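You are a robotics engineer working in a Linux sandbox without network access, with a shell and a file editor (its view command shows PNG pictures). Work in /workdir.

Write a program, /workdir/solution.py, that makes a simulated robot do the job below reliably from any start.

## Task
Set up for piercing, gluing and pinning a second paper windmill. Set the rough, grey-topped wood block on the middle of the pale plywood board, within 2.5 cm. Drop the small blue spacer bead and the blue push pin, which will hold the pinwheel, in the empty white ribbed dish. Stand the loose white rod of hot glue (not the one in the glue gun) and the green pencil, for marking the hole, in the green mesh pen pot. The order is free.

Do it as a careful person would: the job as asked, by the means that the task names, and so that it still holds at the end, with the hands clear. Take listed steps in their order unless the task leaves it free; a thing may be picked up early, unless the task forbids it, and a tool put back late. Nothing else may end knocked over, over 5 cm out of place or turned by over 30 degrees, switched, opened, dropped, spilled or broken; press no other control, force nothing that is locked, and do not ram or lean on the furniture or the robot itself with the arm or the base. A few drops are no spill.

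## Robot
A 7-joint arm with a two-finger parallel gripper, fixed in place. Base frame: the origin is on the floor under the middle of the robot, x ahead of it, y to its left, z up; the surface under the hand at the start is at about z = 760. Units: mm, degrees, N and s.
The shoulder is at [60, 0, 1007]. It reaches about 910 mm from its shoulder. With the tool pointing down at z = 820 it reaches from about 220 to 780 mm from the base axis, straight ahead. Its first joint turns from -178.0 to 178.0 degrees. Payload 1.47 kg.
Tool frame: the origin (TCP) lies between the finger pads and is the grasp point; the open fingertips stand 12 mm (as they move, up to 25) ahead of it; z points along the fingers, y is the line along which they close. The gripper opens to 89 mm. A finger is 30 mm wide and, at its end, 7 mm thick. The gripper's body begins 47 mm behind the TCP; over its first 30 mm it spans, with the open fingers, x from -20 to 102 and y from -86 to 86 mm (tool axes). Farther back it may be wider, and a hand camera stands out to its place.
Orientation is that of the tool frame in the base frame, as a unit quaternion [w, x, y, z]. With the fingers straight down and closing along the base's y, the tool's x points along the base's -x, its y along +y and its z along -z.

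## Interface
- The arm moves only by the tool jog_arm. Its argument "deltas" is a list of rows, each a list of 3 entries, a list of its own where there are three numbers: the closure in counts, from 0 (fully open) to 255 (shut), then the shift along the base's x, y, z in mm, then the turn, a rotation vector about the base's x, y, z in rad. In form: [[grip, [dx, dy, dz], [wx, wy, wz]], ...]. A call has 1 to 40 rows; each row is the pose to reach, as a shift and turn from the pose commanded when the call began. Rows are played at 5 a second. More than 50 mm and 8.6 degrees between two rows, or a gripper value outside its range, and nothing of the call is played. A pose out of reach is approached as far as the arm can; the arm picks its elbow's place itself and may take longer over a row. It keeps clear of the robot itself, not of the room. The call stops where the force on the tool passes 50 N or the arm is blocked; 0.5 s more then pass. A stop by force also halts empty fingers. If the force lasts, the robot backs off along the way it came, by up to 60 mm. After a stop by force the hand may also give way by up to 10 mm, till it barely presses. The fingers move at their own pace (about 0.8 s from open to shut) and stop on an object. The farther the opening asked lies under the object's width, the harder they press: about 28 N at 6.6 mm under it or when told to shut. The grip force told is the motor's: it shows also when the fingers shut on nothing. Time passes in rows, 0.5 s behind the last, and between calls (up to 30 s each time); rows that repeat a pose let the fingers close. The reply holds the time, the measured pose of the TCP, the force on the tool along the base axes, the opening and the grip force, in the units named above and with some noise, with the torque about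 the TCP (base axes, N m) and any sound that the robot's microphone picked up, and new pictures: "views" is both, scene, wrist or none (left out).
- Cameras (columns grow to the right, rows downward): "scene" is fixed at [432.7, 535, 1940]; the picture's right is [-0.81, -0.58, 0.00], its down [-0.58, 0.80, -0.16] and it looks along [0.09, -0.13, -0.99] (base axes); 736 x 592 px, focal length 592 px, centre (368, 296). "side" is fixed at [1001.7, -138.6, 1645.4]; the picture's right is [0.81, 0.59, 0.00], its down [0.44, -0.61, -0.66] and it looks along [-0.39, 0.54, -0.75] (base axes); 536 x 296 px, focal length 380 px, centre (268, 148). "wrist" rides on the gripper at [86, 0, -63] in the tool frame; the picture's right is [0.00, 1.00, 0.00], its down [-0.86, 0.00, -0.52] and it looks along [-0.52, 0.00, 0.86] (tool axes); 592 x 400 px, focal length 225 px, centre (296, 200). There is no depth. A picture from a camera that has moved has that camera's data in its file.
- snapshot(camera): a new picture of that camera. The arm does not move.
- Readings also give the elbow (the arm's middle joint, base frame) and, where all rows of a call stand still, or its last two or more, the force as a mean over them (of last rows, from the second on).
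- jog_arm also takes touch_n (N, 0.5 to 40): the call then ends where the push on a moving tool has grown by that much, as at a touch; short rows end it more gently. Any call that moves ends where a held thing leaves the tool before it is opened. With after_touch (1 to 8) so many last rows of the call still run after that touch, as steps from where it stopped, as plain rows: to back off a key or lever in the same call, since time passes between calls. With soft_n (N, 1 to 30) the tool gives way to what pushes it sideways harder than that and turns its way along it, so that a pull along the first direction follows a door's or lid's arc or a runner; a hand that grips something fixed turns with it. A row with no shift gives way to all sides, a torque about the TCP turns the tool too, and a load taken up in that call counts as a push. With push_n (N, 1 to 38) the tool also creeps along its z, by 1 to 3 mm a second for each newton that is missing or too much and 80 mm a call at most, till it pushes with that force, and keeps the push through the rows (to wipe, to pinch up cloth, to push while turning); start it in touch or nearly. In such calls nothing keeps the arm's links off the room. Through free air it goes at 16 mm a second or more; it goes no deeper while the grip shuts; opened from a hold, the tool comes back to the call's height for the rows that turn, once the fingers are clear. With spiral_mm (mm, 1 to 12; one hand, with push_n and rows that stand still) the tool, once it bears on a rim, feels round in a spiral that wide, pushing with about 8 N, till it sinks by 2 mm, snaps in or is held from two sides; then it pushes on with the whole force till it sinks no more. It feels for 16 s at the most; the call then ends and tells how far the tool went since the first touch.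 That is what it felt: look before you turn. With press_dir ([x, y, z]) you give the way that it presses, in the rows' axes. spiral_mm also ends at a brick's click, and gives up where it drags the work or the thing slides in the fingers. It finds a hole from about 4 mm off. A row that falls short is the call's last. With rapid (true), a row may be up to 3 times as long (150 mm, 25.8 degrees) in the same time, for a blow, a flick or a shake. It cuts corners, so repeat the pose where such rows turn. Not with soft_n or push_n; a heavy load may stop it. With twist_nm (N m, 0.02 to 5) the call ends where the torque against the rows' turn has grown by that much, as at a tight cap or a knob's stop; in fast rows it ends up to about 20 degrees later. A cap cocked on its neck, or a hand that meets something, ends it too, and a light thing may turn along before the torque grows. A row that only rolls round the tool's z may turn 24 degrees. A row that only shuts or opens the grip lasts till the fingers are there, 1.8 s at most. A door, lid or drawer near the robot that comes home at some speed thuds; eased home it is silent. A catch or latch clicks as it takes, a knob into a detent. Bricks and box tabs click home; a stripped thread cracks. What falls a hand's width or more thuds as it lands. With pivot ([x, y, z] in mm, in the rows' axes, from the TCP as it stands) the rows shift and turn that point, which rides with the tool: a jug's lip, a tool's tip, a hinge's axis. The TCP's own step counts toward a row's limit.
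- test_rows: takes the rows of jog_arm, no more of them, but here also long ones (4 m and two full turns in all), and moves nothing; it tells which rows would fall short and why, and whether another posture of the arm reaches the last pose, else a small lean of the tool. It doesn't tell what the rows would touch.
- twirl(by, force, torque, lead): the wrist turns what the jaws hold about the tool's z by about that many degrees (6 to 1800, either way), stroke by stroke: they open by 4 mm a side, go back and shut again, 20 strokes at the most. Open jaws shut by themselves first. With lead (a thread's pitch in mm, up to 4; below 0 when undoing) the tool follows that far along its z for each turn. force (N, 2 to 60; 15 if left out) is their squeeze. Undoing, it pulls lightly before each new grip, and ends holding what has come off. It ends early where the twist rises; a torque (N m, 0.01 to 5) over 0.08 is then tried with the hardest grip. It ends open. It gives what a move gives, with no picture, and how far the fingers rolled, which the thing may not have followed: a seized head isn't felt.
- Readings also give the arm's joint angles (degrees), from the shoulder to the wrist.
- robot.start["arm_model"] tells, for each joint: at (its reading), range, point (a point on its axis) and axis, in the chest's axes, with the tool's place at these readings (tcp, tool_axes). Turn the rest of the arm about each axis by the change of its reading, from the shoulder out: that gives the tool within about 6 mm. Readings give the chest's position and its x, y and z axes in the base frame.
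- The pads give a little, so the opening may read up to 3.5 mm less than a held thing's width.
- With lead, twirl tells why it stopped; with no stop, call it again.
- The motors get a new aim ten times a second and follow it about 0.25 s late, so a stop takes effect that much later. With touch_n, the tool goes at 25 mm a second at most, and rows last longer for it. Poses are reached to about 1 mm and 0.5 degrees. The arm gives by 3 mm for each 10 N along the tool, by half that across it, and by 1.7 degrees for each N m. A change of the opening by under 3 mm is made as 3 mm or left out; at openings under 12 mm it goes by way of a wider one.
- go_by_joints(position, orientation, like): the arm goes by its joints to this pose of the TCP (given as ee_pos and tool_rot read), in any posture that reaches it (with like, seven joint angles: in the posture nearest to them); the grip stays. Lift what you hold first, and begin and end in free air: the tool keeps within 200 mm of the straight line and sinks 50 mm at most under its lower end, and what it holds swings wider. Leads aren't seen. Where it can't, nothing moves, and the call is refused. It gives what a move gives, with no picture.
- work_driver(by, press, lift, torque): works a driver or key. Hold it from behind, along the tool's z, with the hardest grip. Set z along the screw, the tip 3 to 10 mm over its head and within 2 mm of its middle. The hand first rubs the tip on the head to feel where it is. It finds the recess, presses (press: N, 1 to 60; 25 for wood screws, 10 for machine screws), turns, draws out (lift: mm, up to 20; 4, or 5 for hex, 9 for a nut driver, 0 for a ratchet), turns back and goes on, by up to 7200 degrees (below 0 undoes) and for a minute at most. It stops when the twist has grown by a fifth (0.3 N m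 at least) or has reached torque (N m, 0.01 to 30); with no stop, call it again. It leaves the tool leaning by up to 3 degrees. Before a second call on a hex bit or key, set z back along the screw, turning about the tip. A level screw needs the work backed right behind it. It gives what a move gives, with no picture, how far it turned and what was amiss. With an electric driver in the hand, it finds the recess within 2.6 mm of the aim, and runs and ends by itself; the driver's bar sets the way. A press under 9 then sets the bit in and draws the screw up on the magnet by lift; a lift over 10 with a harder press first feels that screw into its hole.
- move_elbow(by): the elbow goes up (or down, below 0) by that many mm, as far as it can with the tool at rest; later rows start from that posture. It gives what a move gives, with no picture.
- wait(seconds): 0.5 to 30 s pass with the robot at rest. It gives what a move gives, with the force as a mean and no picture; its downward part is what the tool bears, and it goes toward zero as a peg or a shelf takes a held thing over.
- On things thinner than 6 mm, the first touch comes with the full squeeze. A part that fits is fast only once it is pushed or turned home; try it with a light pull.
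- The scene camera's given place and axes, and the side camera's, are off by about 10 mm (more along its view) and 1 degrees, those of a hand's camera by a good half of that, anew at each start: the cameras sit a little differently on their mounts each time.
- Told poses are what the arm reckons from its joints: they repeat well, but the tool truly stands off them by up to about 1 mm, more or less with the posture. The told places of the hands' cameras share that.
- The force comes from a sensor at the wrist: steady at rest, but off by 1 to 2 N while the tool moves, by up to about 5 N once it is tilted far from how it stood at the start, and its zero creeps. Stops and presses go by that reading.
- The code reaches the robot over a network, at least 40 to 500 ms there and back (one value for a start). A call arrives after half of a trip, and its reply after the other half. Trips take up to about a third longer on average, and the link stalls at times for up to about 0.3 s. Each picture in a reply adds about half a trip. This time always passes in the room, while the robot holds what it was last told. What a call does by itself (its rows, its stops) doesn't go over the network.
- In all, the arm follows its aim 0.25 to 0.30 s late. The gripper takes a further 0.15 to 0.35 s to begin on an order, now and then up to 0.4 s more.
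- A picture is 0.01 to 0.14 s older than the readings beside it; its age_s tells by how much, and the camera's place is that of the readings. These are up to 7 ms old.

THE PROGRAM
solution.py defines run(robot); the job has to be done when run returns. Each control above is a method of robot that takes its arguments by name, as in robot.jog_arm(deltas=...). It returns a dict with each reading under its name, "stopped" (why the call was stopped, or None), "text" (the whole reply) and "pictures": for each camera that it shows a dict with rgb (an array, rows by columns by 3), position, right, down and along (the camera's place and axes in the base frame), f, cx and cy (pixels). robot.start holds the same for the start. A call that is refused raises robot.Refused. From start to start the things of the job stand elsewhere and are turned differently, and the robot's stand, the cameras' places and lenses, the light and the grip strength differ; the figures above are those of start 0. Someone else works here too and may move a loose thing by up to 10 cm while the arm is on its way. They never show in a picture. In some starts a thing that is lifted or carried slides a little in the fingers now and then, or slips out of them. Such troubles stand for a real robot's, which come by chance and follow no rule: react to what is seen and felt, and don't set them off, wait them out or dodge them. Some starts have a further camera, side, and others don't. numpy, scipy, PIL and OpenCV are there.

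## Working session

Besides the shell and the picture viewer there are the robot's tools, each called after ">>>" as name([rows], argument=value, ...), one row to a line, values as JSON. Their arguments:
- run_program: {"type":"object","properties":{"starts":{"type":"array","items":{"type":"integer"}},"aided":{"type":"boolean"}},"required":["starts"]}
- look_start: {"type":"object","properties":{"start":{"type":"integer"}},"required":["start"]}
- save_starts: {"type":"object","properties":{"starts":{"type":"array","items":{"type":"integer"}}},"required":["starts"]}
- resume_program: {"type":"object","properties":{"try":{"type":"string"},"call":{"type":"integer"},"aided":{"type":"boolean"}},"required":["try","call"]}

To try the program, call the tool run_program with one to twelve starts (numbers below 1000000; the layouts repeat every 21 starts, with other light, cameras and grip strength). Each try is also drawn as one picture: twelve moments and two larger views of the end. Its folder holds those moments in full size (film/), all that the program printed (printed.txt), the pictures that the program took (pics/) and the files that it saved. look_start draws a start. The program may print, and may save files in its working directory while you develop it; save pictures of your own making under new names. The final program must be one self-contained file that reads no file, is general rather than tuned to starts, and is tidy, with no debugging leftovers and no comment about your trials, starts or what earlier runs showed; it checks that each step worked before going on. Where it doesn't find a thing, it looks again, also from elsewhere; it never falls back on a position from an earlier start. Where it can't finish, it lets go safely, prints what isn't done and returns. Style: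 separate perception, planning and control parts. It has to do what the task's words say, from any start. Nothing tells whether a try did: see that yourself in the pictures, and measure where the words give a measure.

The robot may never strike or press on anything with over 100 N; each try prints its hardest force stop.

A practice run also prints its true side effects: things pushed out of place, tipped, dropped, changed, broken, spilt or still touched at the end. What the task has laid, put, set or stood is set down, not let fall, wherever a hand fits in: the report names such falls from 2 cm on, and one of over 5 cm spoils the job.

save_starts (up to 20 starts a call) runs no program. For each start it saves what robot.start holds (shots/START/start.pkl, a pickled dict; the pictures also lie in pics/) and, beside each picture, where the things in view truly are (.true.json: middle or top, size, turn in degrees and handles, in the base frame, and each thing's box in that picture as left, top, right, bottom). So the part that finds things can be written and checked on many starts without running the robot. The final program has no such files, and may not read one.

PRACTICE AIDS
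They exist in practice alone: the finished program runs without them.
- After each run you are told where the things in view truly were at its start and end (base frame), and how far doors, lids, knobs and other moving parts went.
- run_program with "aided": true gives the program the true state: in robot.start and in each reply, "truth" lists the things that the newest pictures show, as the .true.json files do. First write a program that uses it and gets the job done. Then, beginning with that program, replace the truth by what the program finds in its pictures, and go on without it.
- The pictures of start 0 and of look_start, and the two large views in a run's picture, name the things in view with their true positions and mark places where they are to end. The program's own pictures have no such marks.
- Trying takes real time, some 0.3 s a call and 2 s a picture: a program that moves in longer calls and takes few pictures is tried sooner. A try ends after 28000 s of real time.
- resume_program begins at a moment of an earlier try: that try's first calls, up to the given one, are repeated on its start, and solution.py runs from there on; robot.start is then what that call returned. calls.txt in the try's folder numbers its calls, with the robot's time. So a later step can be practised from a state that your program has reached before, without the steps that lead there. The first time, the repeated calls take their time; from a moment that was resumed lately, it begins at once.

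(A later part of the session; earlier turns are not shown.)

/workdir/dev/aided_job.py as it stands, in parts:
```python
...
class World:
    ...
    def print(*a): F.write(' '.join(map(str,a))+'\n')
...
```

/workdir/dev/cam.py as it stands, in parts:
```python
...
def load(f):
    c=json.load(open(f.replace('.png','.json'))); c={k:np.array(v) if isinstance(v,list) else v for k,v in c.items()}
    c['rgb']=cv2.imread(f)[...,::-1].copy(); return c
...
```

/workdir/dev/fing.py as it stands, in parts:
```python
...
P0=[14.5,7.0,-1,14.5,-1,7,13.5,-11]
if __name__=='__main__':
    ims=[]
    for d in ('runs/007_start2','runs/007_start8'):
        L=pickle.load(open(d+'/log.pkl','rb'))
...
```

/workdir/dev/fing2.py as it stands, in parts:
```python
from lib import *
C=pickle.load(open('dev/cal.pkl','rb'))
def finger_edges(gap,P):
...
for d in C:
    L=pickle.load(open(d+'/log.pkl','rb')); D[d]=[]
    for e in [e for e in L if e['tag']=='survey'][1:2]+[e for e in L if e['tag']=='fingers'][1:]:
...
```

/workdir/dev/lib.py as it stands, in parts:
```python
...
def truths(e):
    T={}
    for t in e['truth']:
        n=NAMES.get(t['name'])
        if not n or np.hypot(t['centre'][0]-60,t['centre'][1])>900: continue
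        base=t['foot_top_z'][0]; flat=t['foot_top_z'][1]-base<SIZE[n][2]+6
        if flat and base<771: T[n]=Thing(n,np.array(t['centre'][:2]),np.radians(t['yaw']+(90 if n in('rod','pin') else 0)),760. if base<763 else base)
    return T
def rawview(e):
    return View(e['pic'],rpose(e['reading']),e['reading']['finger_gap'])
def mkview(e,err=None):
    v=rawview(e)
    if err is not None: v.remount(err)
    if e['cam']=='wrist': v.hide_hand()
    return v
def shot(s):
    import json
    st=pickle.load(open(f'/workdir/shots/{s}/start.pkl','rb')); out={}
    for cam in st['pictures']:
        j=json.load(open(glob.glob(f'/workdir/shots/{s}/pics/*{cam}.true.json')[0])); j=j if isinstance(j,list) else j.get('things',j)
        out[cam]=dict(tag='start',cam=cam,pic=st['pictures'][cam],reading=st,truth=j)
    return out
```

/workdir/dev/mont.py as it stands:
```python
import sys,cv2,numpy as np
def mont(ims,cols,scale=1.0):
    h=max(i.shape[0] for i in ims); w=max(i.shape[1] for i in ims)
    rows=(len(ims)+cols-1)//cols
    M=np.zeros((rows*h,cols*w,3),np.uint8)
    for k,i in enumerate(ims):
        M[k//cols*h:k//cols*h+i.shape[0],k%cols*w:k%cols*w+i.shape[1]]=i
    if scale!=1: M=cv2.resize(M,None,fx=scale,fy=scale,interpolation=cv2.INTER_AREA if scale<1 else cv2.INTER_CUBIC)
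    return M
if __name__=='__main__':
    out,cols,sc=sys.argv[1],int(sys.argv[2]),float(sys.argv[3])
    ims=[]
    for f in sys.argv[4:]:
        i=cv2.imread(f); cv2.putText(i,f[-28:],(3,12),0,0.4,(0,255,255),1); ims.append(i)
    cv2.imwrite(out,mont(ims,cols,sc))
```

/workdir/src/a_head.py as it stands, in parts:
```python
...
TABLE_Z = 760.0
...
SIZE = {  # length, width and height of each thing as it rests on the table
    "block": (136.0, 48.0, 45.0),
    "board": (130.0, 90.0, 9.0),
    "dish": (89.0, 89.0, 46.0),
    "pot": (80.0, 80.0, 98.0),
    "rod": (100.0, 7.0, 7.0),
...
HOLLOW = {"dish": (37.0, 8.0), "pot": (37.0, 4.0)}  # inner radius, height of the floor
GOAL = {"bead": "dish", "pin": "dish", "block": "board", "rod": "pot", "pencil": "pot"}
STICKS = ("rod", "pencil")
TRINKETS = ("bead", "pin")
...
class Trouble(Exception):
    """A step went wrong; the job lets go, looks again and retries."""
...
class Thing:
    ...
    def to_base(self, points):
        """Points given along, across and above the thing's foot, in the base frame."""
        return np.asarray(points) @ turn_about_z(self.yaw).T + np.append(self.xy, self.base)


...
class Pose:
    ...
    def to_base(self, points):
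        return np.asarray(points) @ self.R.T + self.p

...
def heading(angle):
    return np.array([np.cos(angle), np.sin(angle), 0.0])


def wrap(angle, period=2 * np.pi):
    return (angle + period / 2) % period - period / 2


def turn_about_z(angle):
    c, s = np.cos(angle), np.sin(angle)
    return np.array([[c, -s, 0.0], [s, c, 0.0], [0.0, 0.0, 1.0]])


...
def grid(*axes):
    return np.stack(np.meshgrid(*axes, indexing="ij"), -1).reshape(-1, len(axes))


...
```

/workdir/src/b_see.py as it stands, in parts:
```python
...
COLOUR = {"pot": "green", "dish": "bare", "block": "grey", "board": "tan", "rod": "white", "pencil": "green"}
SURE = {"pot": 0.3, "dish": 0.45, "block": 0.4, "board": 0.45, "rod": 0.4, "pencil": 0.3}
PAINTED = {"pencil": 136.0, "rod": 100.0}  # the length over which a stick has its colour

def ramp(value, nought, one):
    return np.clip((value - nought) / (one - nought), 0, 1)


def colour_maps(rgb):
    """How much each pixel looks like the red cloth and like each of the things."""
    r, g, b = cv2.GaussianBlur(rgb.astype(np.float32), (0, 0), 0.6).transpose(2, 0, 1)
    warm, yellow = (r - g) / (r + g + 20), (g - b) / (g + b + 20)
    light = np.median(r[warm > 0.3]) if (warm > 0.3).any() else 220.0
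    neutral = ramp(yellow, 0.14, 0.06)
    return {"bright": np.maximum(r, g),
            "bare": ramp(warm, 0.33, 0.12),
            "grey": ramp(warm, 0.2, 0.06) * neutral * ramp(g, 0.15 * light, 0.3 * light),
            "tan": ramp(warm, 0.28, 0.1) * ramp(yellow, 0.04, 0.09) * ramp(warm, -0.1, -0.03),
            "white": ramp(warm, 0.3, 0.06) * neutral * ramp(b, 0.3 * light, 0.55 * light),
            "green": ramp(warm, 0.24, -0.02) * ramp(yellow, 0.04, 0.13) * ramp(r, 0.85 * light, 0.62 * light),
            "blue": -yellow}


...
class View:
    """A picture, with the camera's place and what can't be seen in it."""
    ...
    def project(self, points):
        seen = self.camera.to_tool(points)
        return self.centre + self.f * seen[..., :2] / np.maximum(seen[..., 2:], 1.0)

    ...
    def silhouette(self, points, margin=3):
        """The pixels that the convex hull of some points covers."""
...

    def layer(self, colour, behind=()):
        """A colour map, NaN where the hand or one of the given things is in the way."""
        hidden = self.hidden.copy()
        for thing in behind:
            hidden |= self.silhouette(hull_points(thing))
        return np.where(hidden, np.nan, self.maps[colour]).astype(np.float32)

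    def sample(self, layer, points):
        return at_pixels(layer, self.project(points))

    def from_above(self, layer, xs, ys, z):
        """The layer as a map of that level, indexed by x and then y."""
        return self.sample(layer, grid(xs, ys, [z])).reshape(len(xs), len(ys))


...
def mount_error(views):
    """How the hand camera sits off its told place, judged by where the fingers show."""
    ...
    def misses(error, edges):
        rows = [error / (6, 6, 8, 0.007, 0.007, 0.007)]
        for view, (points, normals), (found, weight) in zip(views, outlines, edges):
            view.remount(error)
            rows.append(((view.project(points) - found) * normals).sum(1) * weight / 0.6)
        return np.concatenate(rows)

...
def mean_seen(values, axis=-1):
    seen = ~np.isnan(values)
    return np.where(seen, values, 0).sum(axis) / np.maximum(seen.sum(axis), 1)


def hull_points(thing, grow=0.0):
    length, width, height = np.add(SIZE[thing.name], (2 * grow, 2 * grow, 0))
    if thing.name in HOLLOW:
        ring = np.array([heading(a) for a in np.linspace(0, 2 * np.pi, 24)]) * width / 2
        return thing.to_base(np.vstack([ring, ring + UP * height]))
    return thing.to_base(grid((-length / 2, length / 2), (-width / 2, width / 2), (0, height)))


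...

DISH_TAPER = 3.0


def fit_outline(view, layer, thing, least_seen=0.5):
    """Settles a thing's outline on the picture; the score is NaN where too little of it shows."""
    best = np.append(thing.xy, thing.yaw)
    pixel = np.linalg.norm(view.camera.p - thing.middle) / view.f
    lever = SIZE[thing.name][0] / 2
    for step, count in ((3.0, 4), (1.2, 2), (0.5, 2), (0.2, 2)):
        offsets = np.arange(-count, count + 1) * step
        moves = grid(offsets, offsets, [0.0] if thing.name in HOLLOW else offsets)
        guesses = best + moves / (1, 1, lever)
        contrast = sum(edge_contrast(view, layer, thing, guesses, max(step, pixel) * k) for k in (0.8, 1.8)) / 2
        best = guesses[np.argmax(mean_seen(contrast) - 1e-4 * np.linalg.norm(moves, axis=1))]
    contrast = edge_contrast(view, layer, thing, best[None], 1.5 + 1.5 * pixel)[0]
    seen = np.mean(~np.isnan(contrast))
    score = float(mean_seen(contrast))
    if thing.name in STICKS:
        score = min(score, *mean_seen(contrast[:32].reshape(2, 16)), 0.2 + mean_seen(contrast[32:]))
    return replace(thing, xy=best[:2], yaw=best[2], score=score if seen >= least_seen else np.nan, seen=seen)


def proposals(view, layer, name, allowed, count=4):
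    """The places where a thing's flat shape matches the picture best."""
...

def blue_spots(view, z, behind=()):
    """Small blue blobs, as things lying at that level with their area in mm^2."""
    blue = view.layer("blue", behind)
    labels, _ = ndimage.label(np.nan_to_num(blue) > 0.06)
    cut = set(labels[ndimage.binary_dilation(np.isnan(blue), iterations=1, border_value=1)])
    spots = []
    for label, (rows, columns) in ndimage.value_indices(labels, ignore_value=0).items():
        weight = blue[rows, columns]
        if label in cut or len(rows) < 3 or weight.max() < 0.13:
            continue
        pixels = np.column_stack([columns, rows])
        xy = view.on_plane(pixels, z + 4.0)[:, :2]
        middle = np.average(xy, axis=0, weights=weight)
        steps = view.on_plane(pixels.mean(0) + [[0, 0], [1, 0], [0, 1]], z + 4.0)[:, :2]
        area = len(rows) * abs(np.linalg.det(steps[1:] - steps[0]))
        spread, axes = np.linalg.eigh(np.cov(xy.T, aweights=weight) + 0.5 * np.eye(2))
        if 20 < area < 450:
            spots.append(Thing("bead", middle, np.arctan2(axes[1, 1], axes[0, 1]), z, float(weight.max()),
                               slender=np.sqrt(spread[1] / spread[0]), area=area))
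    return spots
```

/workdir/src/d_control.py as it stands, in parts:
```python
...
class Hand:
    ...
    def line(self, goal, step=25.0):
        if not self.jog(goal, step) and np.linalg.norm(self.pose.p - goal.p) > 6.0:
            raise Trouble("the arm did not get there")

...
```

```bash
cd /workdir; sed -i 's/0.007, 0.007, 0.007/0.0015, 0.0015, 0.003/' src/b_see.py
cat > dev/evaldet.py <<'EOF'
# true and false scores of the outline detectors on survey-like pictures
from lib import *
from multiprocessing import Pool
def job(item):
    key,E,err=item
    if err is None: err=mount_error([rawview(E[0])])
    rows=[]
    for k,e in enumerate(E):
        v=mkview(e,err); T=truths(e)
        allowed=lambda xy:(np.hypot(xy[:,0]-60,xy[:,1])<900)&(((xy[:,0]+xy[:,1])*.707>400) if key not in('s8','s29','runs/007_start8') else xy[:,0]>420)
        for n in COLOUR:
            behind=[T[m] for m in('pot','dish','block') if m in T and list(COLOUR).index(m)<list(COLOUR).index(n)]
            lay=v.layer(COLOUR[n],behind); t0=time.time()
            F=[fit_outline(v,lay,p) for p in proposals(v,lay,n,allowed)]; dt=time.time()-t0
            hit=False
            for f in F:
                d=np.linalg.norm(f.xy-T[n].xy) if n in T else 999
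                rows.append((key,k,n,d<25,f.score,f.seen,d,np.degrees(wrap(f.yaw-T[n].yaw,np.pi)) if n in T else 0,f.xy,dt)); hit|=d<25
            if n in T and not hit:
                f=fit_outline(v,lay,T[n])
                if f.seen>0.9: rows.append((key,k,n,'miss',f.score,f.seen,0,0,f.xy,dt))
        for s in blue_spots(v,760.):
            if not allowed(s.xy[None])[0]: continue
            d,n=min([(np.linalg.norm(s.xy-T[n].xy),n) for n in TRINKETS if n in T]+[(999,'bead')])
            rows.append((key,k,n,d<25,s.score,s.slender,d,s.area,s.xy,np.degrees(wrap(s.yaw-T[n].yaw,np.pi)) if n in T else 0))
    return rows
if __name__=='__main__':
    C=pickle.load(open('dev/cal.pkl','rb')); items=[]
    for d in sorted(glob.glob(sys.argv[1])):
        L=pickle.load(open(d+'/log.pkl','rb')); E=[e for e in L if e['tag']=='survey']
        items.append((d,E,mount_error([rawview(e) for e in E])))
    if len(sys.argv)>2: items+=[(f's{s}',[shot(s)['wrist']],None) for s in range(40)]
    R=sum(Pool(2).map(job,items),[]); pickle.dump(R,open('/tmp/R.pkl','wb'))
    for n in list(COLOUR):
        t=[r for r in R if r[2]==n and r[3] is not False and r[3]!='miss' and r[3] and r[4]==r[4]]; f=sorted([r for r in R if r[2]==n and not r[3] and r[4]==r[4]],key=lambda r:-r[4]); m=[r for r in R if r[2]==n and r[3]=='miss']
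        print(n,len(t),'true',np.round(np.percentile([r[4] for r in t],[0,10,50,100]),2),'err',np.round(np.percentile([r[6] for r in t],[50,90,100]),1),'yaw',np.round(np.percentile([abs(r[7]) for r in t],[50,90,100]),1),'t %.1f'%np.mean([r[9] for r in t]))
        print('   worst',[(r[0][-7:],r[1],round(r[4],2),round(r[5],2),round(r[6])) for r in sorted(t,key=lambda r:r[4])[:5]])
        print('   false',[(r[0][-7:],r[1],round(r[4],2),round(r[5],2),np.round(r[8]).astype(int).tolist()) for r in f[:4]])
        print('   miss',[(r[0][-7:],r[1],round(r[4],2)) for r in m])
    for n in TRINKETS:
        t=[r for r in R if r[2]==n and r[3]]
        print(n,len(t),*[(k,np.round(np.percentile([abs(r[i]) for r in t],[0,10,50,90,100]),2).tolist()) for k,i in(('score',4),('slender',5),('err',6),('area',7),('yaw',9))])
    print('false blue',[(r[0][-7:],r[1],round(r[4],2),round(r[7]),np.round(r[8]).astype(int).tolist()) for r in R if r[2] in TRINKETS and not r[3]])
EOF
time OMP_NUM_THREADS=1 python3 dev/evaldet.py 'runs/00[57]*' shots 2>&1 | sed 's/np.float64//g'
```

```text
pot 39 true [0.39 0.48 0.62 0.81] err [ 3.   7.5 12. ] yaw [44.  72.2 87. ] t 0.0
   worst [('s3', 0, 0.39, (1.0), 4), ('s36', 0, 0.42, (1.0), 5), ('s16', 0, 0.46, (1.0), 7), ('s26', 0, 0.46, (1.0), 6), ('s7', 0, 0.48, (1.0), 8)]
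   false [('s34', 0, 0.16, (0.64), [650, -42]), ('_start0', 1, 0.13, (0.65), [680, 42]), ('start13', 1, 0.11, (0.68), [586, -16]), ('s34', 0, 0.11, (0.76), [620, -12])]
   miss []
dish 66 true [0.15 0.18 0.94 1.  ] err [ 3.3 16.2 20.3] yaw [50. 87. 87.] t 0.0
   worst [('s18', 0, 0.15, (1.0), 17), ('s4', 0, 0.15, (1.0), 16), ('_start0', 2, 0.16, (1.0), 20), ('_start0', 0, 0.16, (1.0), 20), ('s29', 0, 0.17, (1.0), 20)]
   false [('s24', 0, 0.57, (0.7), [328, 588]), ('s25', 0, 0.55, (0.85), [210, 608]), ('_start6', 2, 0.54, (0.7), [301, 509]), ('s14', 0, 0.54, (0.57), [243, 373])]
   miss [('s1', 0, 0.88)]
block 38 true [0.49 0.68 0.9  1.  ] err [ 3.8  7.  18.8] yaw [0.2 0.7 7.6] t 0.2
   worst [('_start8', 0, 0.49, (1.0), 2), ('s28', 0, 0.51, (0.59), 19), ('_start3', 1, 0.57, (0.74), 11), ('s7', 0, 0.68, (0.65), 4), ('s13', 0, 0.68, (1.0), 5)]
   false [('s25', 0, 0.74, (0.52), [90, 888]), ('_start6', 2, 0.6, (0.76), [301, 490]), ('start16', 1, 0.59, (0.72), [83, 623]), ('s10', 0, 0.57, (0.57), [350, 788])]
   miss []
board 59 true [0.3 0.8 1.  1. ] err [ 3.1  6.9 21.8] yaw [ 0.3  0.8 89.9] t 0.1
   worst [('_start2', 2, 0.3, (0.54), 22), ('s22', 0, 0.54, (0.5), 21), ('s22', 0, 0.54, (0.5), 22), ('s22', 0, 0.55, (0.5), 20), ('s22', 0, 0.55, (0.5), 20)]
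   false [('_start0', 2, 0.59, (0.57), [399, 596]), ('_start0', 2, 0.59, (0.57), [399, 596]), ('s11', 0, 0.45, (0.63), [-125, 708]), ('_start0', 2, 0.44, (0.57), [400, 592])]
   miss []
rod 65 true [0.82 0.94 1.   1.  ] err [3.4 6.  8.9] yaw [0.2 0.6 1.2] t 0.5
   worst [('s11', 0, 0.82, (1.0), 6), ('s1', 0, 0.85, (1.0), 5), ('s25', 0, 0.89, (1.0), 4), ('s7', 0, 0.89, (1.0), 5), ('s35', 0, 0.9, (1.0), 7)]
   false [('s20', 0, (0.9), (0.91), [577, 278]), ('s1', 0, (0.56), (1.0), [348, 246]), ('s12', 0, (0.44), (1.0), [375, 807]), ('s18', 0, (0.43), (0.54), [485, 111])]
   miss []
pencil 57 true [0.04 0.32 0.84 1.  ] err [ 7.  10.2 13.5] yaw [0.3 0.7 1.3] t 0.5
   worst [('s20', 0, (0.04), (0.78), 9), ('start16', 2, (0.2), (0.63), 13), ('s12', 0, 0.2, (1.0), 13), ('s33', 0, (0.22), (1.0), 9), ('s25', 0, 0.27, (1.0), 4)]
   false [('s22', 0, 0.47, (0.52), [380, 571]), ('_start3', 2, (0.46), (0.7), [377, 586]), ('_start9', 2, (0.44), (0.63), [394, 600]), ('_start8', 2, (0.43), (0.59), [519, 142])]
   miss [('s8', 0, 0.18), ('s11', 0, 0.01), ('s35', 0, 0.17)]
bead 40 ('score', [0.14, 0.24, 0.28, 0.33, 0.35]) ('slender', [1.01, 1.02, 1.11, 1.25, 1.4]) ('err', [0.46, 0.87, 2.15, 3.85, 6.97]) ('area', [115.51, 129.97, 152.27, 181.64, 201.63]) ('yaw', [2.38, 4.51, 40.68, 76.16, 88.99])
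pin 31 ('score', [0.2, 0.22, 0.26, 0.3, 0.35]) ('slender', [1.65, 1.68, 1.92, 2.32, 2.65]) ('err', [0.62, 1.8, 4.99, 7.47, 8.62]) ('area', [80.26, 112.79, 126.74, 153.61, 170.35]) ('yaw', [0.15, 1.56, 4.29, 7.19, 13.19])
false blue [('_start0', 1, 0.24, 117, [428, 327]), ('start16', 1, 0.21, 109, [429, 328]), ('s0', 0, 0.26, 111, [426, 329]), ('s1', 0, 0.16, 145, [428, 323]), ('s2', 0, 0.21, 113, [495, 331]), ('s2', 0, 0.18, 114, [638, 439]), ('s3', 0, 0.22, 129, [391, 362]), ('s3', 0, 0.21, 183, [539, 426]), ('s4', 0, 0.27, 167, [573, 302]), ('s7', 0, 0.25, 185, [365, 510]), ('s7', 0, 0.21, 181, [458, 359]), ('s8', 0, 0.27, 159, [430, 197]), ('s8', 0, 0.21, 103, [487, -21]), ('s9', 0, 0.18, 89, [463, 362]), ('s10', 0, 0.24, 110, [427, 328]), ('s11', 0, 0.16, 121, [469, 362]), ('s11', 0, 0.18, 179, [595, 422]), ('s12', 0, 0.28, 160, [345, 309]), ('s12', 0, 0.2, 150, [393, 288]), ('s13', 0, 0.27, 212, [362, 221]), ('s13', 0, 0.19, 159, [395, 285]), ('s14', 0, 0.19, 91, [394, 292]), ('s15', 0, 0.21, 122, [427, 256]), ('s16', 0, 0.25, 144, [424, 330]), ('s18', 0, 0.22, 115, [398, 366]), ('s18', 0, 0.25, 138, [428, 220]), ('s19', 0, 0.25, 120, [466, 366]), ('s20', 0, 0.25, 144, [498, 138]), ('s21', 0, 0.21, 121, [427, 328]), ('s23', 0, 0.22, 169, [644, 432]), ('s25', 0, 0.16, 113, [388, 289]), ('s25', 0, 0.18, 165, [565, 302]), ('s26', 0, 0.26, 168, [460, 294]), ('s27', 0, 0.22, 98, [395, 293]), ('s28', 0, 0.24, 163, [368, 516]), ('s28', 0, 0.23, 128, [464, 367]), ('s30', 0, 0.21, 95, [462, 366]), ('s32', 0, 0.27, 138, [469, 360]), ('s32', 0, 0.26, 190, [595, 418]), ('s33', 0, 0.25, 150, [343, 313]), ('s33', 0, 0.2, 129, [391, 293]), ('s34', 0, 0.25, 110, [389, 292]), ('s35', 0, 0.23, 161, [305, 442]), ('s35', 0, 0.17, 95, [386, 289]), ('s37', 0, 0.23, 137, [425, 329]), ('s39',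 0, 0.19, 119, [392, 364]), ('s39', 0, 0.21, 158, [421, 219])]
real	0m59.478s
user	1m39.515s
sys	0m2.141s
```

```bash
cd /workdir; cat > /tmp/t3.py <<'EOF'
import sys; sys.path.insert(0,'dev')
from lib import *
from mont import mont
R=pickle.load(open('/tmp/R.pkl','rb'))
for n in COLOUR:
    best={}
    for r in R:
        if r[0][0]=='r' and r[2]==n and r[3] and r[4]==r[4]: best.setdefault(r[0][-7:],{}); best[r[0][-7:]][r[1]]=max(best[r[0][-7:]].get(r[1],0),round(float(r[4]),2))
    print(n,[list(b.values()) for b in best.values()])
ims=[]
for d,k,xy in (('runs/007_start8',0,None),('runs/007_start3',1,None),('runs/007_start16',1,(83,623)),('runs/007_start3',2,(377,586)),('runs/007_start16',2,None),('runs/007_start9',1,None)):
    e=[e for e in pickle.load(open(d+'/log.pkl','rb')) if e['tag']=='survey'][k]; i=e['pic']['rgb'][...,::-1].copy()
    if xy: cv2.circle(i,tuple(rawview(e).project(np.r_[xy,780.]).astype(int).tolist()),6,(255,0,0),1)
    ims.append(i)
cv2.imwrite('view/a.png',mont(ims,3,0.95))
EOF
python3 /tmp/t3.py
```

```text
pot [[0.77, 0.72], [0.75, 0.72], [0.65], [0.69], [0.64, 0.58], [0.78, 0.65], [0.68], [0.81, 0.66], [0.73, 0.69]]
dish [[1.0, 0.99, 1.0], [0.77, 0.72], [0.97, 0.97], [0.94, 0.94, 0.99], [0.99, 0.78, 0.89], [0.91, 0.98], [0.65, 0.59], [0.91, 0.94], [1.0, 1.0, 1.0]]
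block [[1.0, 0.92, 0.92], [1.0, 0.97, 0.95], [0.97], [0.91, 0.96], [0.81, 0.57], [1.0, 0.96], [1.0, 0.94], [0.49], [0.94, 0.99, 0.96]]
board [[0.85, 0.86], [1.0, 1.0], [1.0, 1.0], [1.0, 1.0, 0.3], [1.0, 1.0], [1.0, 0.99, 0.99], [0.99, 0.88, 0.59], [1.0, 1.0, 0.99], [1.0, 1.0]]
rod [[1.0, 1.0, 1.0], [1.0, 1.0, 1.0], [1.0, 1.0, 1.0], [1.0, 1.0, 1.0], [1.0, 1.0, 1.0], [1.0, 1.0, 1.0], [1.0, 1.0, 1.0], [1.0, 1.0, 1.0], [1.0, 1.0, 1.0]]
pencil [[0.97, 0.99], [0.95, 0.98, 0.98], [0.95, 0.2], [0.99, 0.99, 0.99], [0.81, 0.88, 0.89], [0.85, 0.9], [0.99, 0.98, 1.0], [0.97, 0.95, 0.98], [0.99, 0.99, 0.99]]
```

View /workdir/view/a.png

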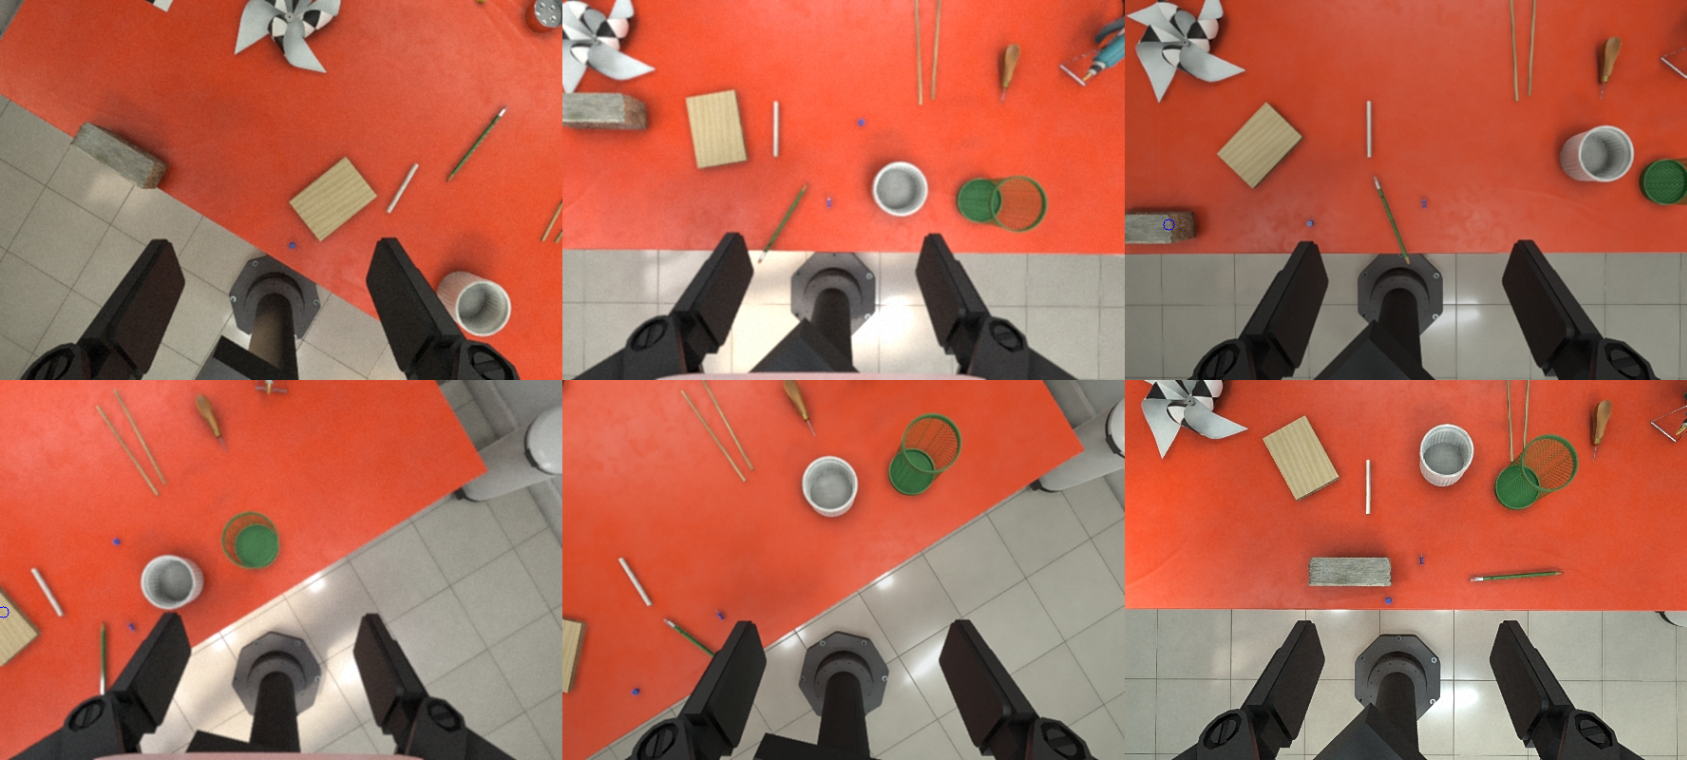

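```bash
cd /workdir; python3 - <<'EOF'
s=open('src/b_see.py').read()
s=s.replace('''

DISH_TAPER = 3.0
''','')
s=s.replace('''PAINTED = {''','''DISH_TAPER = 3.0  # its foot is that much narrower than its rim
PAINTED = {''')
s=s.replace('SURE = {"pot": 0.3, "dish": 0.45, "block": 0.4, "board": 0.45, "rod": 0.4, "pencil": 0.3}','SURE = {"pot": 0.3, "dish": 0.45, "block": 0.4, "board": 0.5, "rod": 0.55, "pencil": 0.45}')
s=s.replace('''        score = min(score, *mean_seen(contrast[:32].reshape(2, 16)), 0.2 + mean_seen(contrast[32:]))
''','''        ends = 0.2 + mean_seen(contrast[32:]) if np.isfinite(contrast[32:]).any() else 1.0
        score = min(score, *mean_seen(contrast[:32].reshape(2, 16)), ends)
''')
s=s.replace('''            hidden |= self.silhouette(hull_points(thing))''','''            hidden |= self.silhouette(hull_points(thing, grow))''').replace("def layer(self, colour, behind=()):","def layer(self, colour, behind=(), grow=0.0):")
s=s.replace('''def blue_spots(''','''def locate(views, name, allowed, behind):
    """The outline that matches best over all the views, or None."""
    layers = [view.layer(COLOUR[name], behind) for view in views]
    fits = [fit_outline(view, layer, guess) for view, layer in zip(views, layers)
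            for guess in proposals(view, layer, name, allowed)]
    rivals = []
    for fit in sorted((f for f in fits if f.score > 0.2), key=lambda f: -f.score * f.seen):
        if len(rivals) < 4 and all(np.linalg.norm(fit.xy - other.xy) > 20.0 for other in rivals):
            rivals.append(fit)
    rivals = [agree(views, layers, rival) for rival in rivals]
    best = max(rivals, key=lambda thing: thing.score, default=None)
    return best if best and best.score > SURE[name] else None


def agree(views, layers, thing):
    """The thing as the nearest good view has it, scored by all the views that show it."""
    fits = [(fit_outline(view, layer, thing), view) for view, layer in zip(views, layers)]
    fits = [(fit, np.linalg.norm(view.camera.p - fit.middle)) for fit, view in fits if np.isfinite(fit.score)]
    if not fits:
        return replace(thing, score=0.0)
    weights = np.array([fit.seen ** 3 for fit, _ in fits])
    best, _ = max(fits, key=lambda pair: pair[0].score * pair[0].seen ** 2 / pair[1])
    return replace(best, score=weights @ [fit.score for fit, _ in fits] / max(weights.sum(), 0.8))


def blue_spots(''')
s+='''

def lies_free(view, spot):
    """Whether a spot is ringed by cloth or board, unlike a blue part of something larger."""
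    ring = spot.to_base([heading(a) * 15.0 for a in np.arange(16) * np.pi / 8])
    return mean_seen(view.sample(view.layer("bare") * (1 - view.maps["tan"]), ring)) < 0.5


def stick_in_pot(view, pot, name):
    """The foot and head of a stick that leans in the pot, seen from above; or None."""
    inner, floor = HOLLOW["pot"]
    length, free, depth = SIZE[name][0], inner - SIZE[name][1] / 2, SIZE["pot"][2] - floor
    x, y, way = grid(np.arange(-33.0, 34, 3), np.arange(-33.0, 34, 3), np.radians(np.arange(0, 360, 4))).T
    run = np.column_stack([free * np.cos(way) - x, free * np.sin(way) - y])
    span = np.linalg.norm(run, axis=1)
    likely = (np.hypot(x, y) < free + 1) & (span > 12) & (np.abs(x * np.sin(way) - y * np.cos(way)) < 22)
    axis = np.column_stack([run, np.minimum(np.sqrt(length ** 2 - span ** 2), depth)])[likely]
    axis /= np.linalg.norm(axis, axis=1, keepdims=True)
    foot = pot.to_base(np.column_stack([x, y, np.full(len(x), floor + 2.0)])[likely] @ turn_about_z(pot.yaw))
    first, last = (5.0, length - 3) if name == "rod" else (depth / axis[:, 2] + 10, (length + PAINTED[name]) / 2)
    stations = np.linspace(first, np.broadcast_to(last, np.shape(first)), 12).T
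    spine = foot[:, None] + stations[..., None] * axis[:, None]
    aside = np.cross(axis[:, None], spine - view.camera.p)
    aside *= 7.0 / np.linalg.norm(aside, axis=-1, keepdims=True)
    layer = view.layer(COLOUR[name])
    on, left, right = (view.sample(layer, spine + step) for step in (0, aside, -aside))
    contrast = mean_seen(on - (left + right) / 2 - 0.25 * np.abs(left - right))
    shown = np.linalg.norm(view.project(spine[:, -1]) - view.project(spine[:, 0]), axis=1)
    k = np.argmax((contrast - 0.3) * (shown + 5.0))
    return (foot[k], foot[k] + length * axis[k]) if contrast[k] > 0.4 and shown[k] > 8.0 else None


class Table:
    """The cloth's extent, and the other people's things on it, as maps from above."""

    CELL = 3.0
    AXIS = np.arange(-1100, 1100, CELL)
    LOW, HIGH = 8.0, 55.0  # the heights taken for thin and for bulky clutter

    def __init__(self, views):
        cloth = ndimage.binary_opening(self.mosaic(views, "bare") < 0.4, iterations=2)
        labels, count = ndimage.label(cloth)
        self.top = np.zeros(cloth.shape, np.uint8)
        if count:
            cells = np.argwhere(labels == np.argmax(np.bincount(labels[cloth])))
            cv2.fillConvexPoly(self.top, cv2.convexHull(cells[:, ::-1].astype(np.int32)), 1)
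        self.inside = self.spread(self.top == 0) - self.spread(self.top == 1)
        self.clutter = []

    def mosaic(self, views, colour, behind=(), grow=0.0):
        """Each cell as the nearest camera that sees it has it."""
        plan = np.full((len(self.AXIS),) * 2, np.nan)
        nearest = np.full(plan.shape, np.inf)
        for view in views:
            seen = view.from_above(view.layer(colour, behind, grow), self.AXIS, self.AXIS, TABLE_Z)
            away = np.hypot(self.AXIS[:, None] - view.camera.p[0], self.AXIS - view.camera.p[1])
            better = ~np.isnan(seen) & (away < nearest)
            plan[better], nearest[better] = seen[better], away[better]
        return plan

    def spread(self, cells):
        """Each cell's distance from the given ones."""
        return cv2.distanceTransform((~cells).astype(np.uint8), cv2.DIST_L2, 5) * self.CELL

    def at(self, plan, points):
        return ndimage.map_coordinates(plan, (points[:, :2].T - self.AXIS[0]) / self.CELL, order=1, mode="nearest")

    def margin(self, points):
        """How far the points are inside the table's edge."""
        return self.at(self.inside, points)

    def mark_clutter(self, views, known):
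        cells = (self.mosaic(views, "bare", known, 6.0) > 0.42) & (self.inside > 20.0)
        labels, _ = ndimage.label(cells, np.ones((3, 3)))
        cells &= np.bincount(labels.ravel())[labels] > 8
        bulky = np.isin(labels, labels[self.spread(~cells) > 10.0])
        self.clutter = [(self.spread(part), height) for part, height in ((cells, self.LOW), (bulky, self.HIGH))]

    def distance(self, points):
        """From the clutter; never nil, as its shape is only guessed."""
        apart = [np.hypot(self.at(plan, points), np.maximum(points[:, 2] - TABLE_Z - height, 0))
                 for plan, height in self.clutter]
        return np.maximum(np.min(apart + [np.full(len(points), 1e3)], axis=0), 1.5)


class World:
    """Where everything is, as far as the pictures so far tell."""

    REACH = 890.0  # from the shoulder; what lies farther off is not part of the job

    def __init__(self, shoulder, table):
        self.shoulder, self.table = shoulder, table
        self.things = {}  # those that rest on the table or on the board
        self.standing = {}  # foot and head of the sticks in the pot
        self.in_dish = []  # the blue spots there
        self.done = set()

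    def in_reach(self, points):
        return (np.hypot(*(points[:, :2] - self.shoulder[:2]).T) < self.REACH) & (self.table.margin(points) > -15.0)

    def sector(self):
        """The first and last bearing, from the shoulder, at which the table is in reach."""
        cells = grid(Table.AXIS[::5], Table.AXIS[::5])
        ways = (cells[self.in_reach(cells)] - self.shoulder[:2]) @ (1, 1j)
        if not len(ways):
            return -1.5, 1.5
        middle = ways.mean()
        return np.angle(middle) + np.percentile(np.angle(ways / middle), (1, 99))

    def hiding(self, name):
        """The known things that may stand in the way of a view of this one."""
        order = list(COLOUR)
        return [t for other, t in self.things.items() if other in order[:order.index(name)] and other not in STICKS]

    def level(self, xy):
        """The height of what a thing at this place rests on."""
        board = self.things.get("board")
        on_board = board and np.all(np.abs((xy - board.xy) @ turn_about_z(board.yaw)[:2, :2])
                                    < np.divide(SIZE["board"][:2], 2))
        return board.top if on_board else TABLE_Z

    def survey(self, views):
        """Finds all the things anew."""
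        self.table = Table(views)
        pot, self.things = self.things.get("pot"), {}
        for name in COLOUR:
            found = None if name in self.standing else locate(views, name, self.in_reach, self.hiding(name))
            if found:
                self.things[name] = found
        if pot and "pot" in self.things:
            shift = self.things["pot"].middle - pot.middle
            self.standing = {name: (foot + shift, head + shift) for name, (foot, head) in self.standing.items()}
        for name in ("block", *STICKS):
            thing = self.things.get(name)
            if thing and self.level(thing.xy) > TABLE_Z:
                layers = [view.layer(COLOUR[name], self.hiding(name)) for view in views]
                self.things[name] = agree(views, layers, replace(thing, base=self.level(thing.xy)))
        self.find_trinkets(views)
        self.table.mark_clutter(views, [replace(t, name="pencil") if False else t for t in self.things.values()])

    def find_trinkets(self, views):
        behind = [self.things[name] for name in HOLLOW if name in self.things]
        sightings = [(np.linalg.norm(view.camera.p - spot.middle), spot) for view in views
                     for spot in blue_spots(view, TABLE_Z, behind) if lies_free(view, spot)]
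        spots = []
        for _, spot in sorted(sightings, key=lambda pair: pair[0]):
            if self.in_reach(spot.xy[None])[0] and all(np.linalg.norm(spot.xy - s.xy) > 14.0 for s in spots):
                spots.append(replace(spot, base=self.level(spot.xy)))
        names = [name for name in TRINKETS if name not in self.done]
        spots = sorted(spots[:len(names)], key=lambda spot: spot.slender)
        if len(spots) == 1 and spots[0].slender > 1.5:
            names.reverse()
        self.things.update({name: replace(spot, name=name) for name, spot in zip(names, spots)})

    def refresh(self, view, name):
        """Refines a thing's place in a close view; trouble if it is no longer about there."""
        thing = self.things[name]
        if name in TRINKETS:
            near = [s for s in blue_spots(view, thing.base) if np.linalg.norm(s.xy - thing.xy) < 20.0]
            found = min(near, key=lambda s: np.linalg.norm(s.xy - thing.xy), default=None)
        else:
            found = fit_outline(view, view.layer(COLOUR[name], self.hiding(name)), thing, 0.3)
            found = found if found.score > SURE[name] else None
        if not found:
            raise Trouble(f"the {name} is not where it was")
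        self.things[name] = replace(found, name=name)
        return self.things[name]

    def inspect(self, view, goal):
        """Judges from a view from above which things are in or on a goal."""
        names = [name for name in GOAL if GOAL[name] == goal]
        if goal == "board":
            block = self.refresh(view, "block")
            there = names if np.linalg.norm(block.xy - self.refresh(view, goal).xy) < 12.0 else []
        elif goal == "pot":
            pot = self.refresh(view, goal)
            seen = {name: stick_in_pot(view, pot, name) for name in names if name not in self.things}
            self.standing = {name: ends for name, ends in seen.items() if ends}
            there = list(self.standing)
        else:
            dish = self.refresh(view, goal)
            inner, floor = HOLLOW[goal]
            self.in_dish = [s for s in blue_spots(view, dish.base + floor) if np.linalg.norm(s.xy - dish.xy) < inner]
            count = sum(1 + (spot.area > 190.0) for spot in self.in_dish)
            there = sorted((name for name in names if name not in self.things), key=lambda n: n not in self.done)[:count]
        self.done = self.done - set(names) | set(there)
'''
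s=s.replace('[replace(t, name="pencil") if False else t for t in self.things.values()]','self.things.values()')
open('src/b_see.py','w').write(s)
EOF
cat > dev/evalworld.py <<'EOF'
from lib import *
from mont import mont
from multiprocessing import Pool
def job(d):
    L=pickle.load(open(d+'/log.pkl','rb')); E=[e for e in L if e['tag']=='survey'][:3]
    err=mount_error([rawview(e) for e in L if e['tag'] in('survey','fingers') and not 5<e['reading']['finger_gap']<80][:4]); V=[mkview(e,err) for e in E]
    t=time.time(); w=World(np.array([60.,0,1007]),Table([View([e for e in L if e['cam']=='scene'][0]['pic'])])); sec=np.degrees(w.sector())
    w.survey(V); t=time.time()-t; T={}
    for e in L[:8]: T.update(truths(e))
    out=[f"{d} {t:.1f}s {np.round(sec)}"+' '.join(f"{n}:{x.score:.2f}/{np.linalg.norm(x.xy-T[n].xy) if n in T else -1:.0f}" for n,x in w.things.items())]
    im=np.dstack([w.table.top*60+(w.table.clutter[0][0]==0)*100+(w.table.clutter[1][0]==0)*95]*3).astype(np.uint8)
    for x in w.things.values(): cv2.polylines(im,[cv2.convexHull(((hull_points(x)[:,1::-1]+1100)/3).astype(np.int32))],True,(0,255,0))
    return out,im[230:,200:]
if __name__=='__main__':
    R=Pool(2).map(job,sorted(glob.glob(sys.argv[1])))
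    for o,_ in R: print(*o,sep='\n')
    cv2.imwrite('view/a.png',mont([r[1] for r in R],3,0.9))
EOF
OMP_NUM_THREADS=1 python3 dev/evalworld.py 'runs/00[57]*'
```

```text
runs/005_start0 5.6s [-11.  92.]pot:0.75/1 dish:1.00/2 block:0.96/1 board:0.85/2 rod:1.00/1 pencil:0.98/5 bead:0.34/2 pin:0.24/5
runs/007_start13 5.9s [-18. 108.]pot:0.70/3 dish:0.75/3 block:0.95/8 board:1.00/4 rod:1.00/4 pencil:0.97/5 bead:0.28/5 pin:0.23/8
runs/007_start16 5.6s [-15. 103.]pot:0.67/1 dish:0.98/1 block:0.97/2 board:1.00/2 rod:1.00/2 pencil:0.95/5 bead:0.25/2 pin:0.21/3
runs/007_start2 5.5s [-10. 101.]pot:0.69/3 dish:0.96/2 block:0.92/2 board:1.00/1 rod:1.00/3 pencil:0.99/8 bead:0.25/1 pin:0.26/3
runs/007_start3 6.0s [-11. 104.]pot:0.61/1 dish:0.89/3 block:0.80/2 board:1.00/1 rod:1.00/3 pencil:0.85/8 bead:0.25/1 pin:0.20/5
runs/007_start5 6.0s [-15.  89.]pot:0.70/2 dish:0.97/1 block:0.98/0 board:1.00/2 rod:1.00/1 pencil:0.88/3 bead:0.31/1 pin:0.23/4
runs/007_start6 6.2s [-18. 107.]pot:0.69/2 dish:0.62/2 block:0.97/3 board:0.87/1 rod:1.00/3 pencil:0.99/8 bead:0.27/2 pin:0.24/8
runs/007_start8 5.3s [-52.  64.]pot:0.73/1 dish:0.92/0 block:0.49/4 board:1.00/1 rod:1.00/2 pencil:0.97/6 bead:0.23/1 pin:0.22/7
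runs/007_start9 5.8s [-11.  94.]pot:0.71/5 dish:1.00/5 block:0.96/3 board:1.00/5 rod:1.00/4 pencil:0.99/5 bead:0.27/2 pin:0.22/8
```

View /workdir/view/a.png

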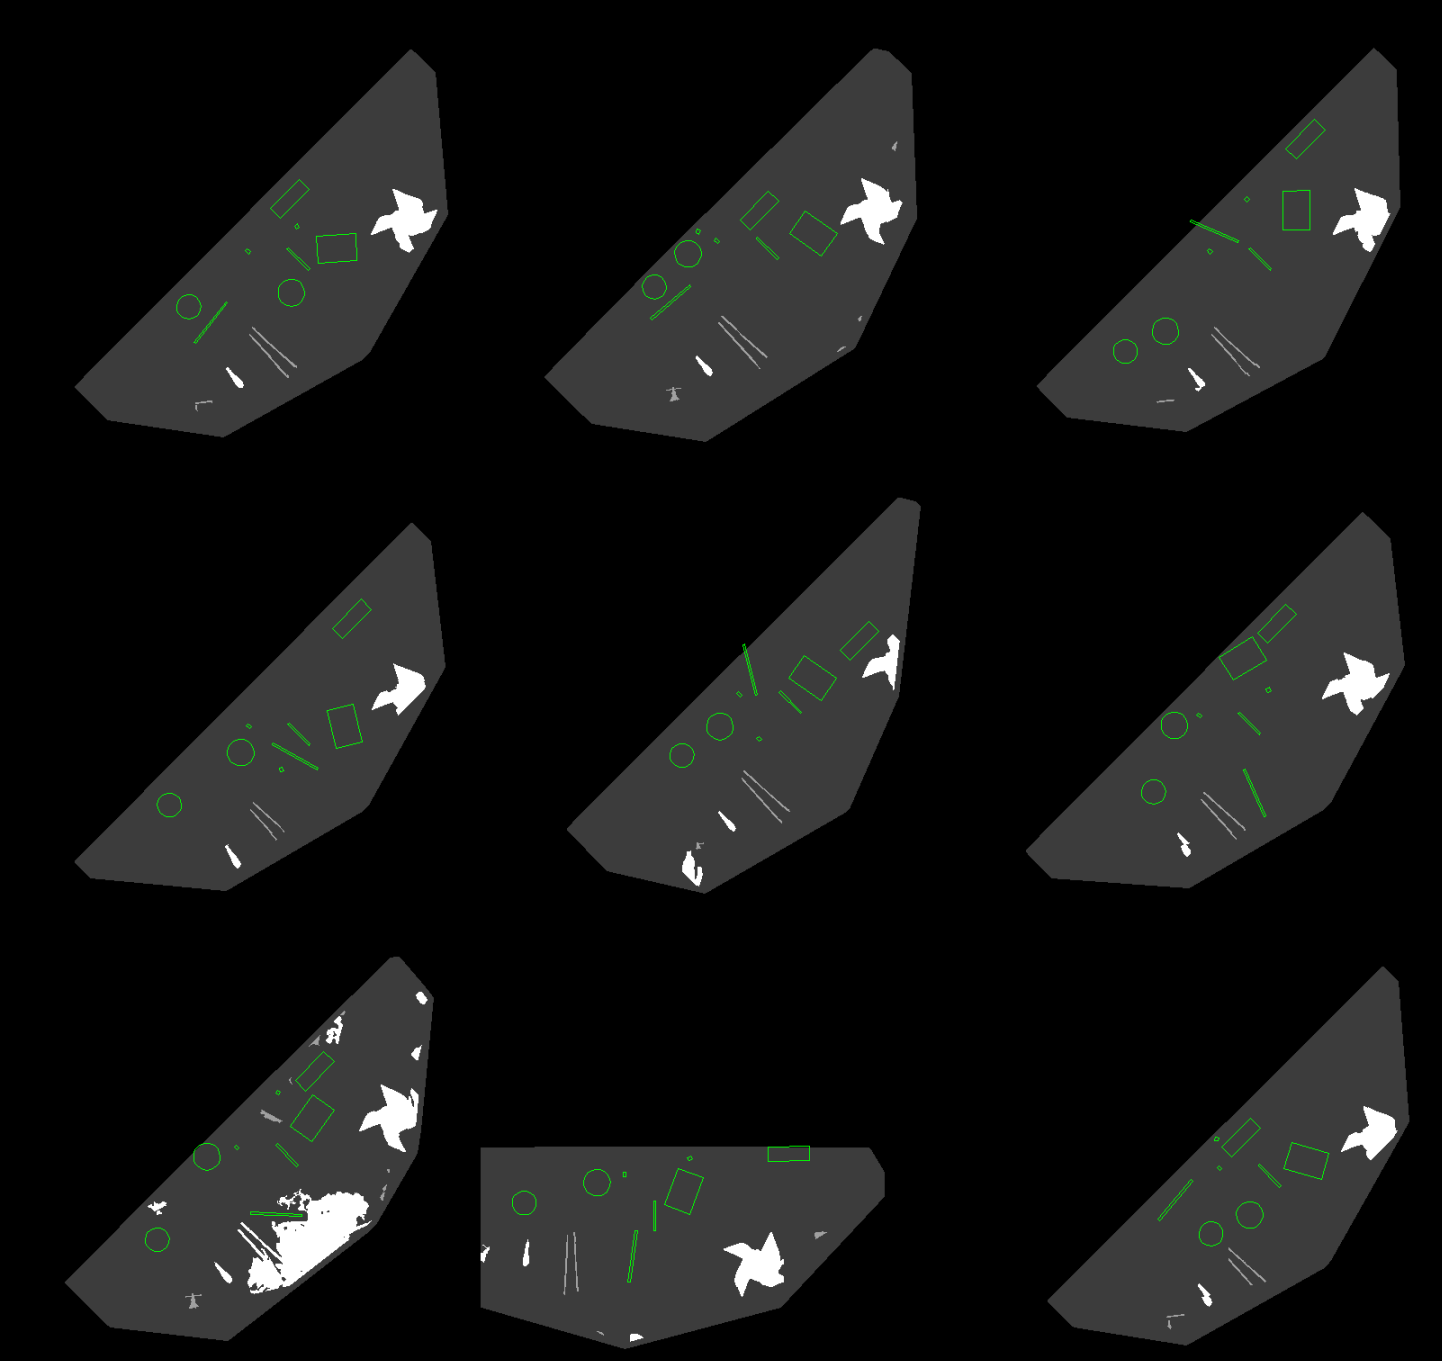

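```bash
cd /workdir; python3 - <<'EOF'
s=open('src/b_see.py').read()
s=s.replace('''    light = np.median(''','''    warm *= 1 + 0.6 * ramp(r, 240, 254)  # clipping washes the red out
    light = np.median(''')
open('src/b_see.py','w').write(s)
EOF
cat > /tmp/t4.py <<'EOF'
import sys; sys.path.insert(0,'dev')
from lib import *
from mont import mont
C=pickle.load(open('dev/cal.pkl','rb')); ims=[]
for d in C:
    L=pickle.load(open(d+'/log.pkl','rb'))
    for tag in ('hover pencil','near pencil'):
        e=[e for e in L if e['tag']==tag][-1]; v=mkview(e,C[d]); t=truths(e)['pencil']
        P=t.to_base(grid(np.arange(-110,110,.4),np.arange(-12,12,.4),[3.7])); u=v.project(P).reshape(550,60,2).transpose(1,0,2).astype(np.float32)
        i=cv2.remap(e['pic']['rgb'][...,::-1].copy(),u[...,0],u[...,1],cv2.INTER_LINEAR)
        for x in(-86,-68,0,68,86): cv2.line(i,(int((x+110)/.4),0),(int((x+110)/.4),14),(255,255,0))
        f=fit_outline(v,v.layer('green'),t,0.3); print(d,tag,round(f.score,2),round(f.seen,2),np.round((f.xy-t.xy)@turn_about_z(t.yaw)[:2,:2],1),round(np.degrees(f.yaw-t.yaw),1))
        ims.append(i)
cv2.imwrite('view/a.png',mont(ims,2,1.2))
EOF
python3 /tmp/t4.py
```

```text
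runs/005_start0 hover pencil 0.97 1.0 [4.3 0.3] 0.1
runs/005_start0 near pencil 0.89 0.72 [ 3.5 -0.3] 0.5
runs/007_start13 hover pencil 1.0 1.0 [ 5.6 -1.2] -0.3
runs/007_start13 near pencil 1.0 1.0 [ 5.3 -1.7] -0.2
runs/007_start16 hover pencil 0.97 1.0 [5.7 0.3] 0.1
runs/007_start16 near pencil 0.92 1.0 [4.9 0. ] 0.1
runs/007_start2 hover pencil 0.96 1.0 [ 4.4 -0.2] 0.1
runs/007_start2 near pencil 0.93 1.0 [ 5.9 -0.2] -0.2
runs/007_start3 hover pencil 0.99 1.0 [7.5 0.5] 0.0
runs/007_start3 near pencil 0.93 1.0 [5.8 0.7] 0.0
runs/007_start5 hover pencil 0.99 1.0 [4.4 0.3] -0.1
runs/007_start5 near pencil 0.71 1.0 [2.7 0.6] -0.1
runs/007_start6 hover pencil 1.0 1.0 [ 4.3 -0.3] 0.0
runs/007_start6 near pencil 0.73 1.0 [ 3.3 -0. ] 0.5
runs/007_start8 hover pencil 0.98 1.0 [5.1 0.2] 0.6
runs/007_start8 near pencil 0.87 1.0 [4.2 0.9] 0.8
runs/007_start9 hover pencil 0.87 1.0 [1.2 0.3] -0.8
runs/007_start9 near pencil 0.7 1.0 [0.7 0.4] -0.7
```

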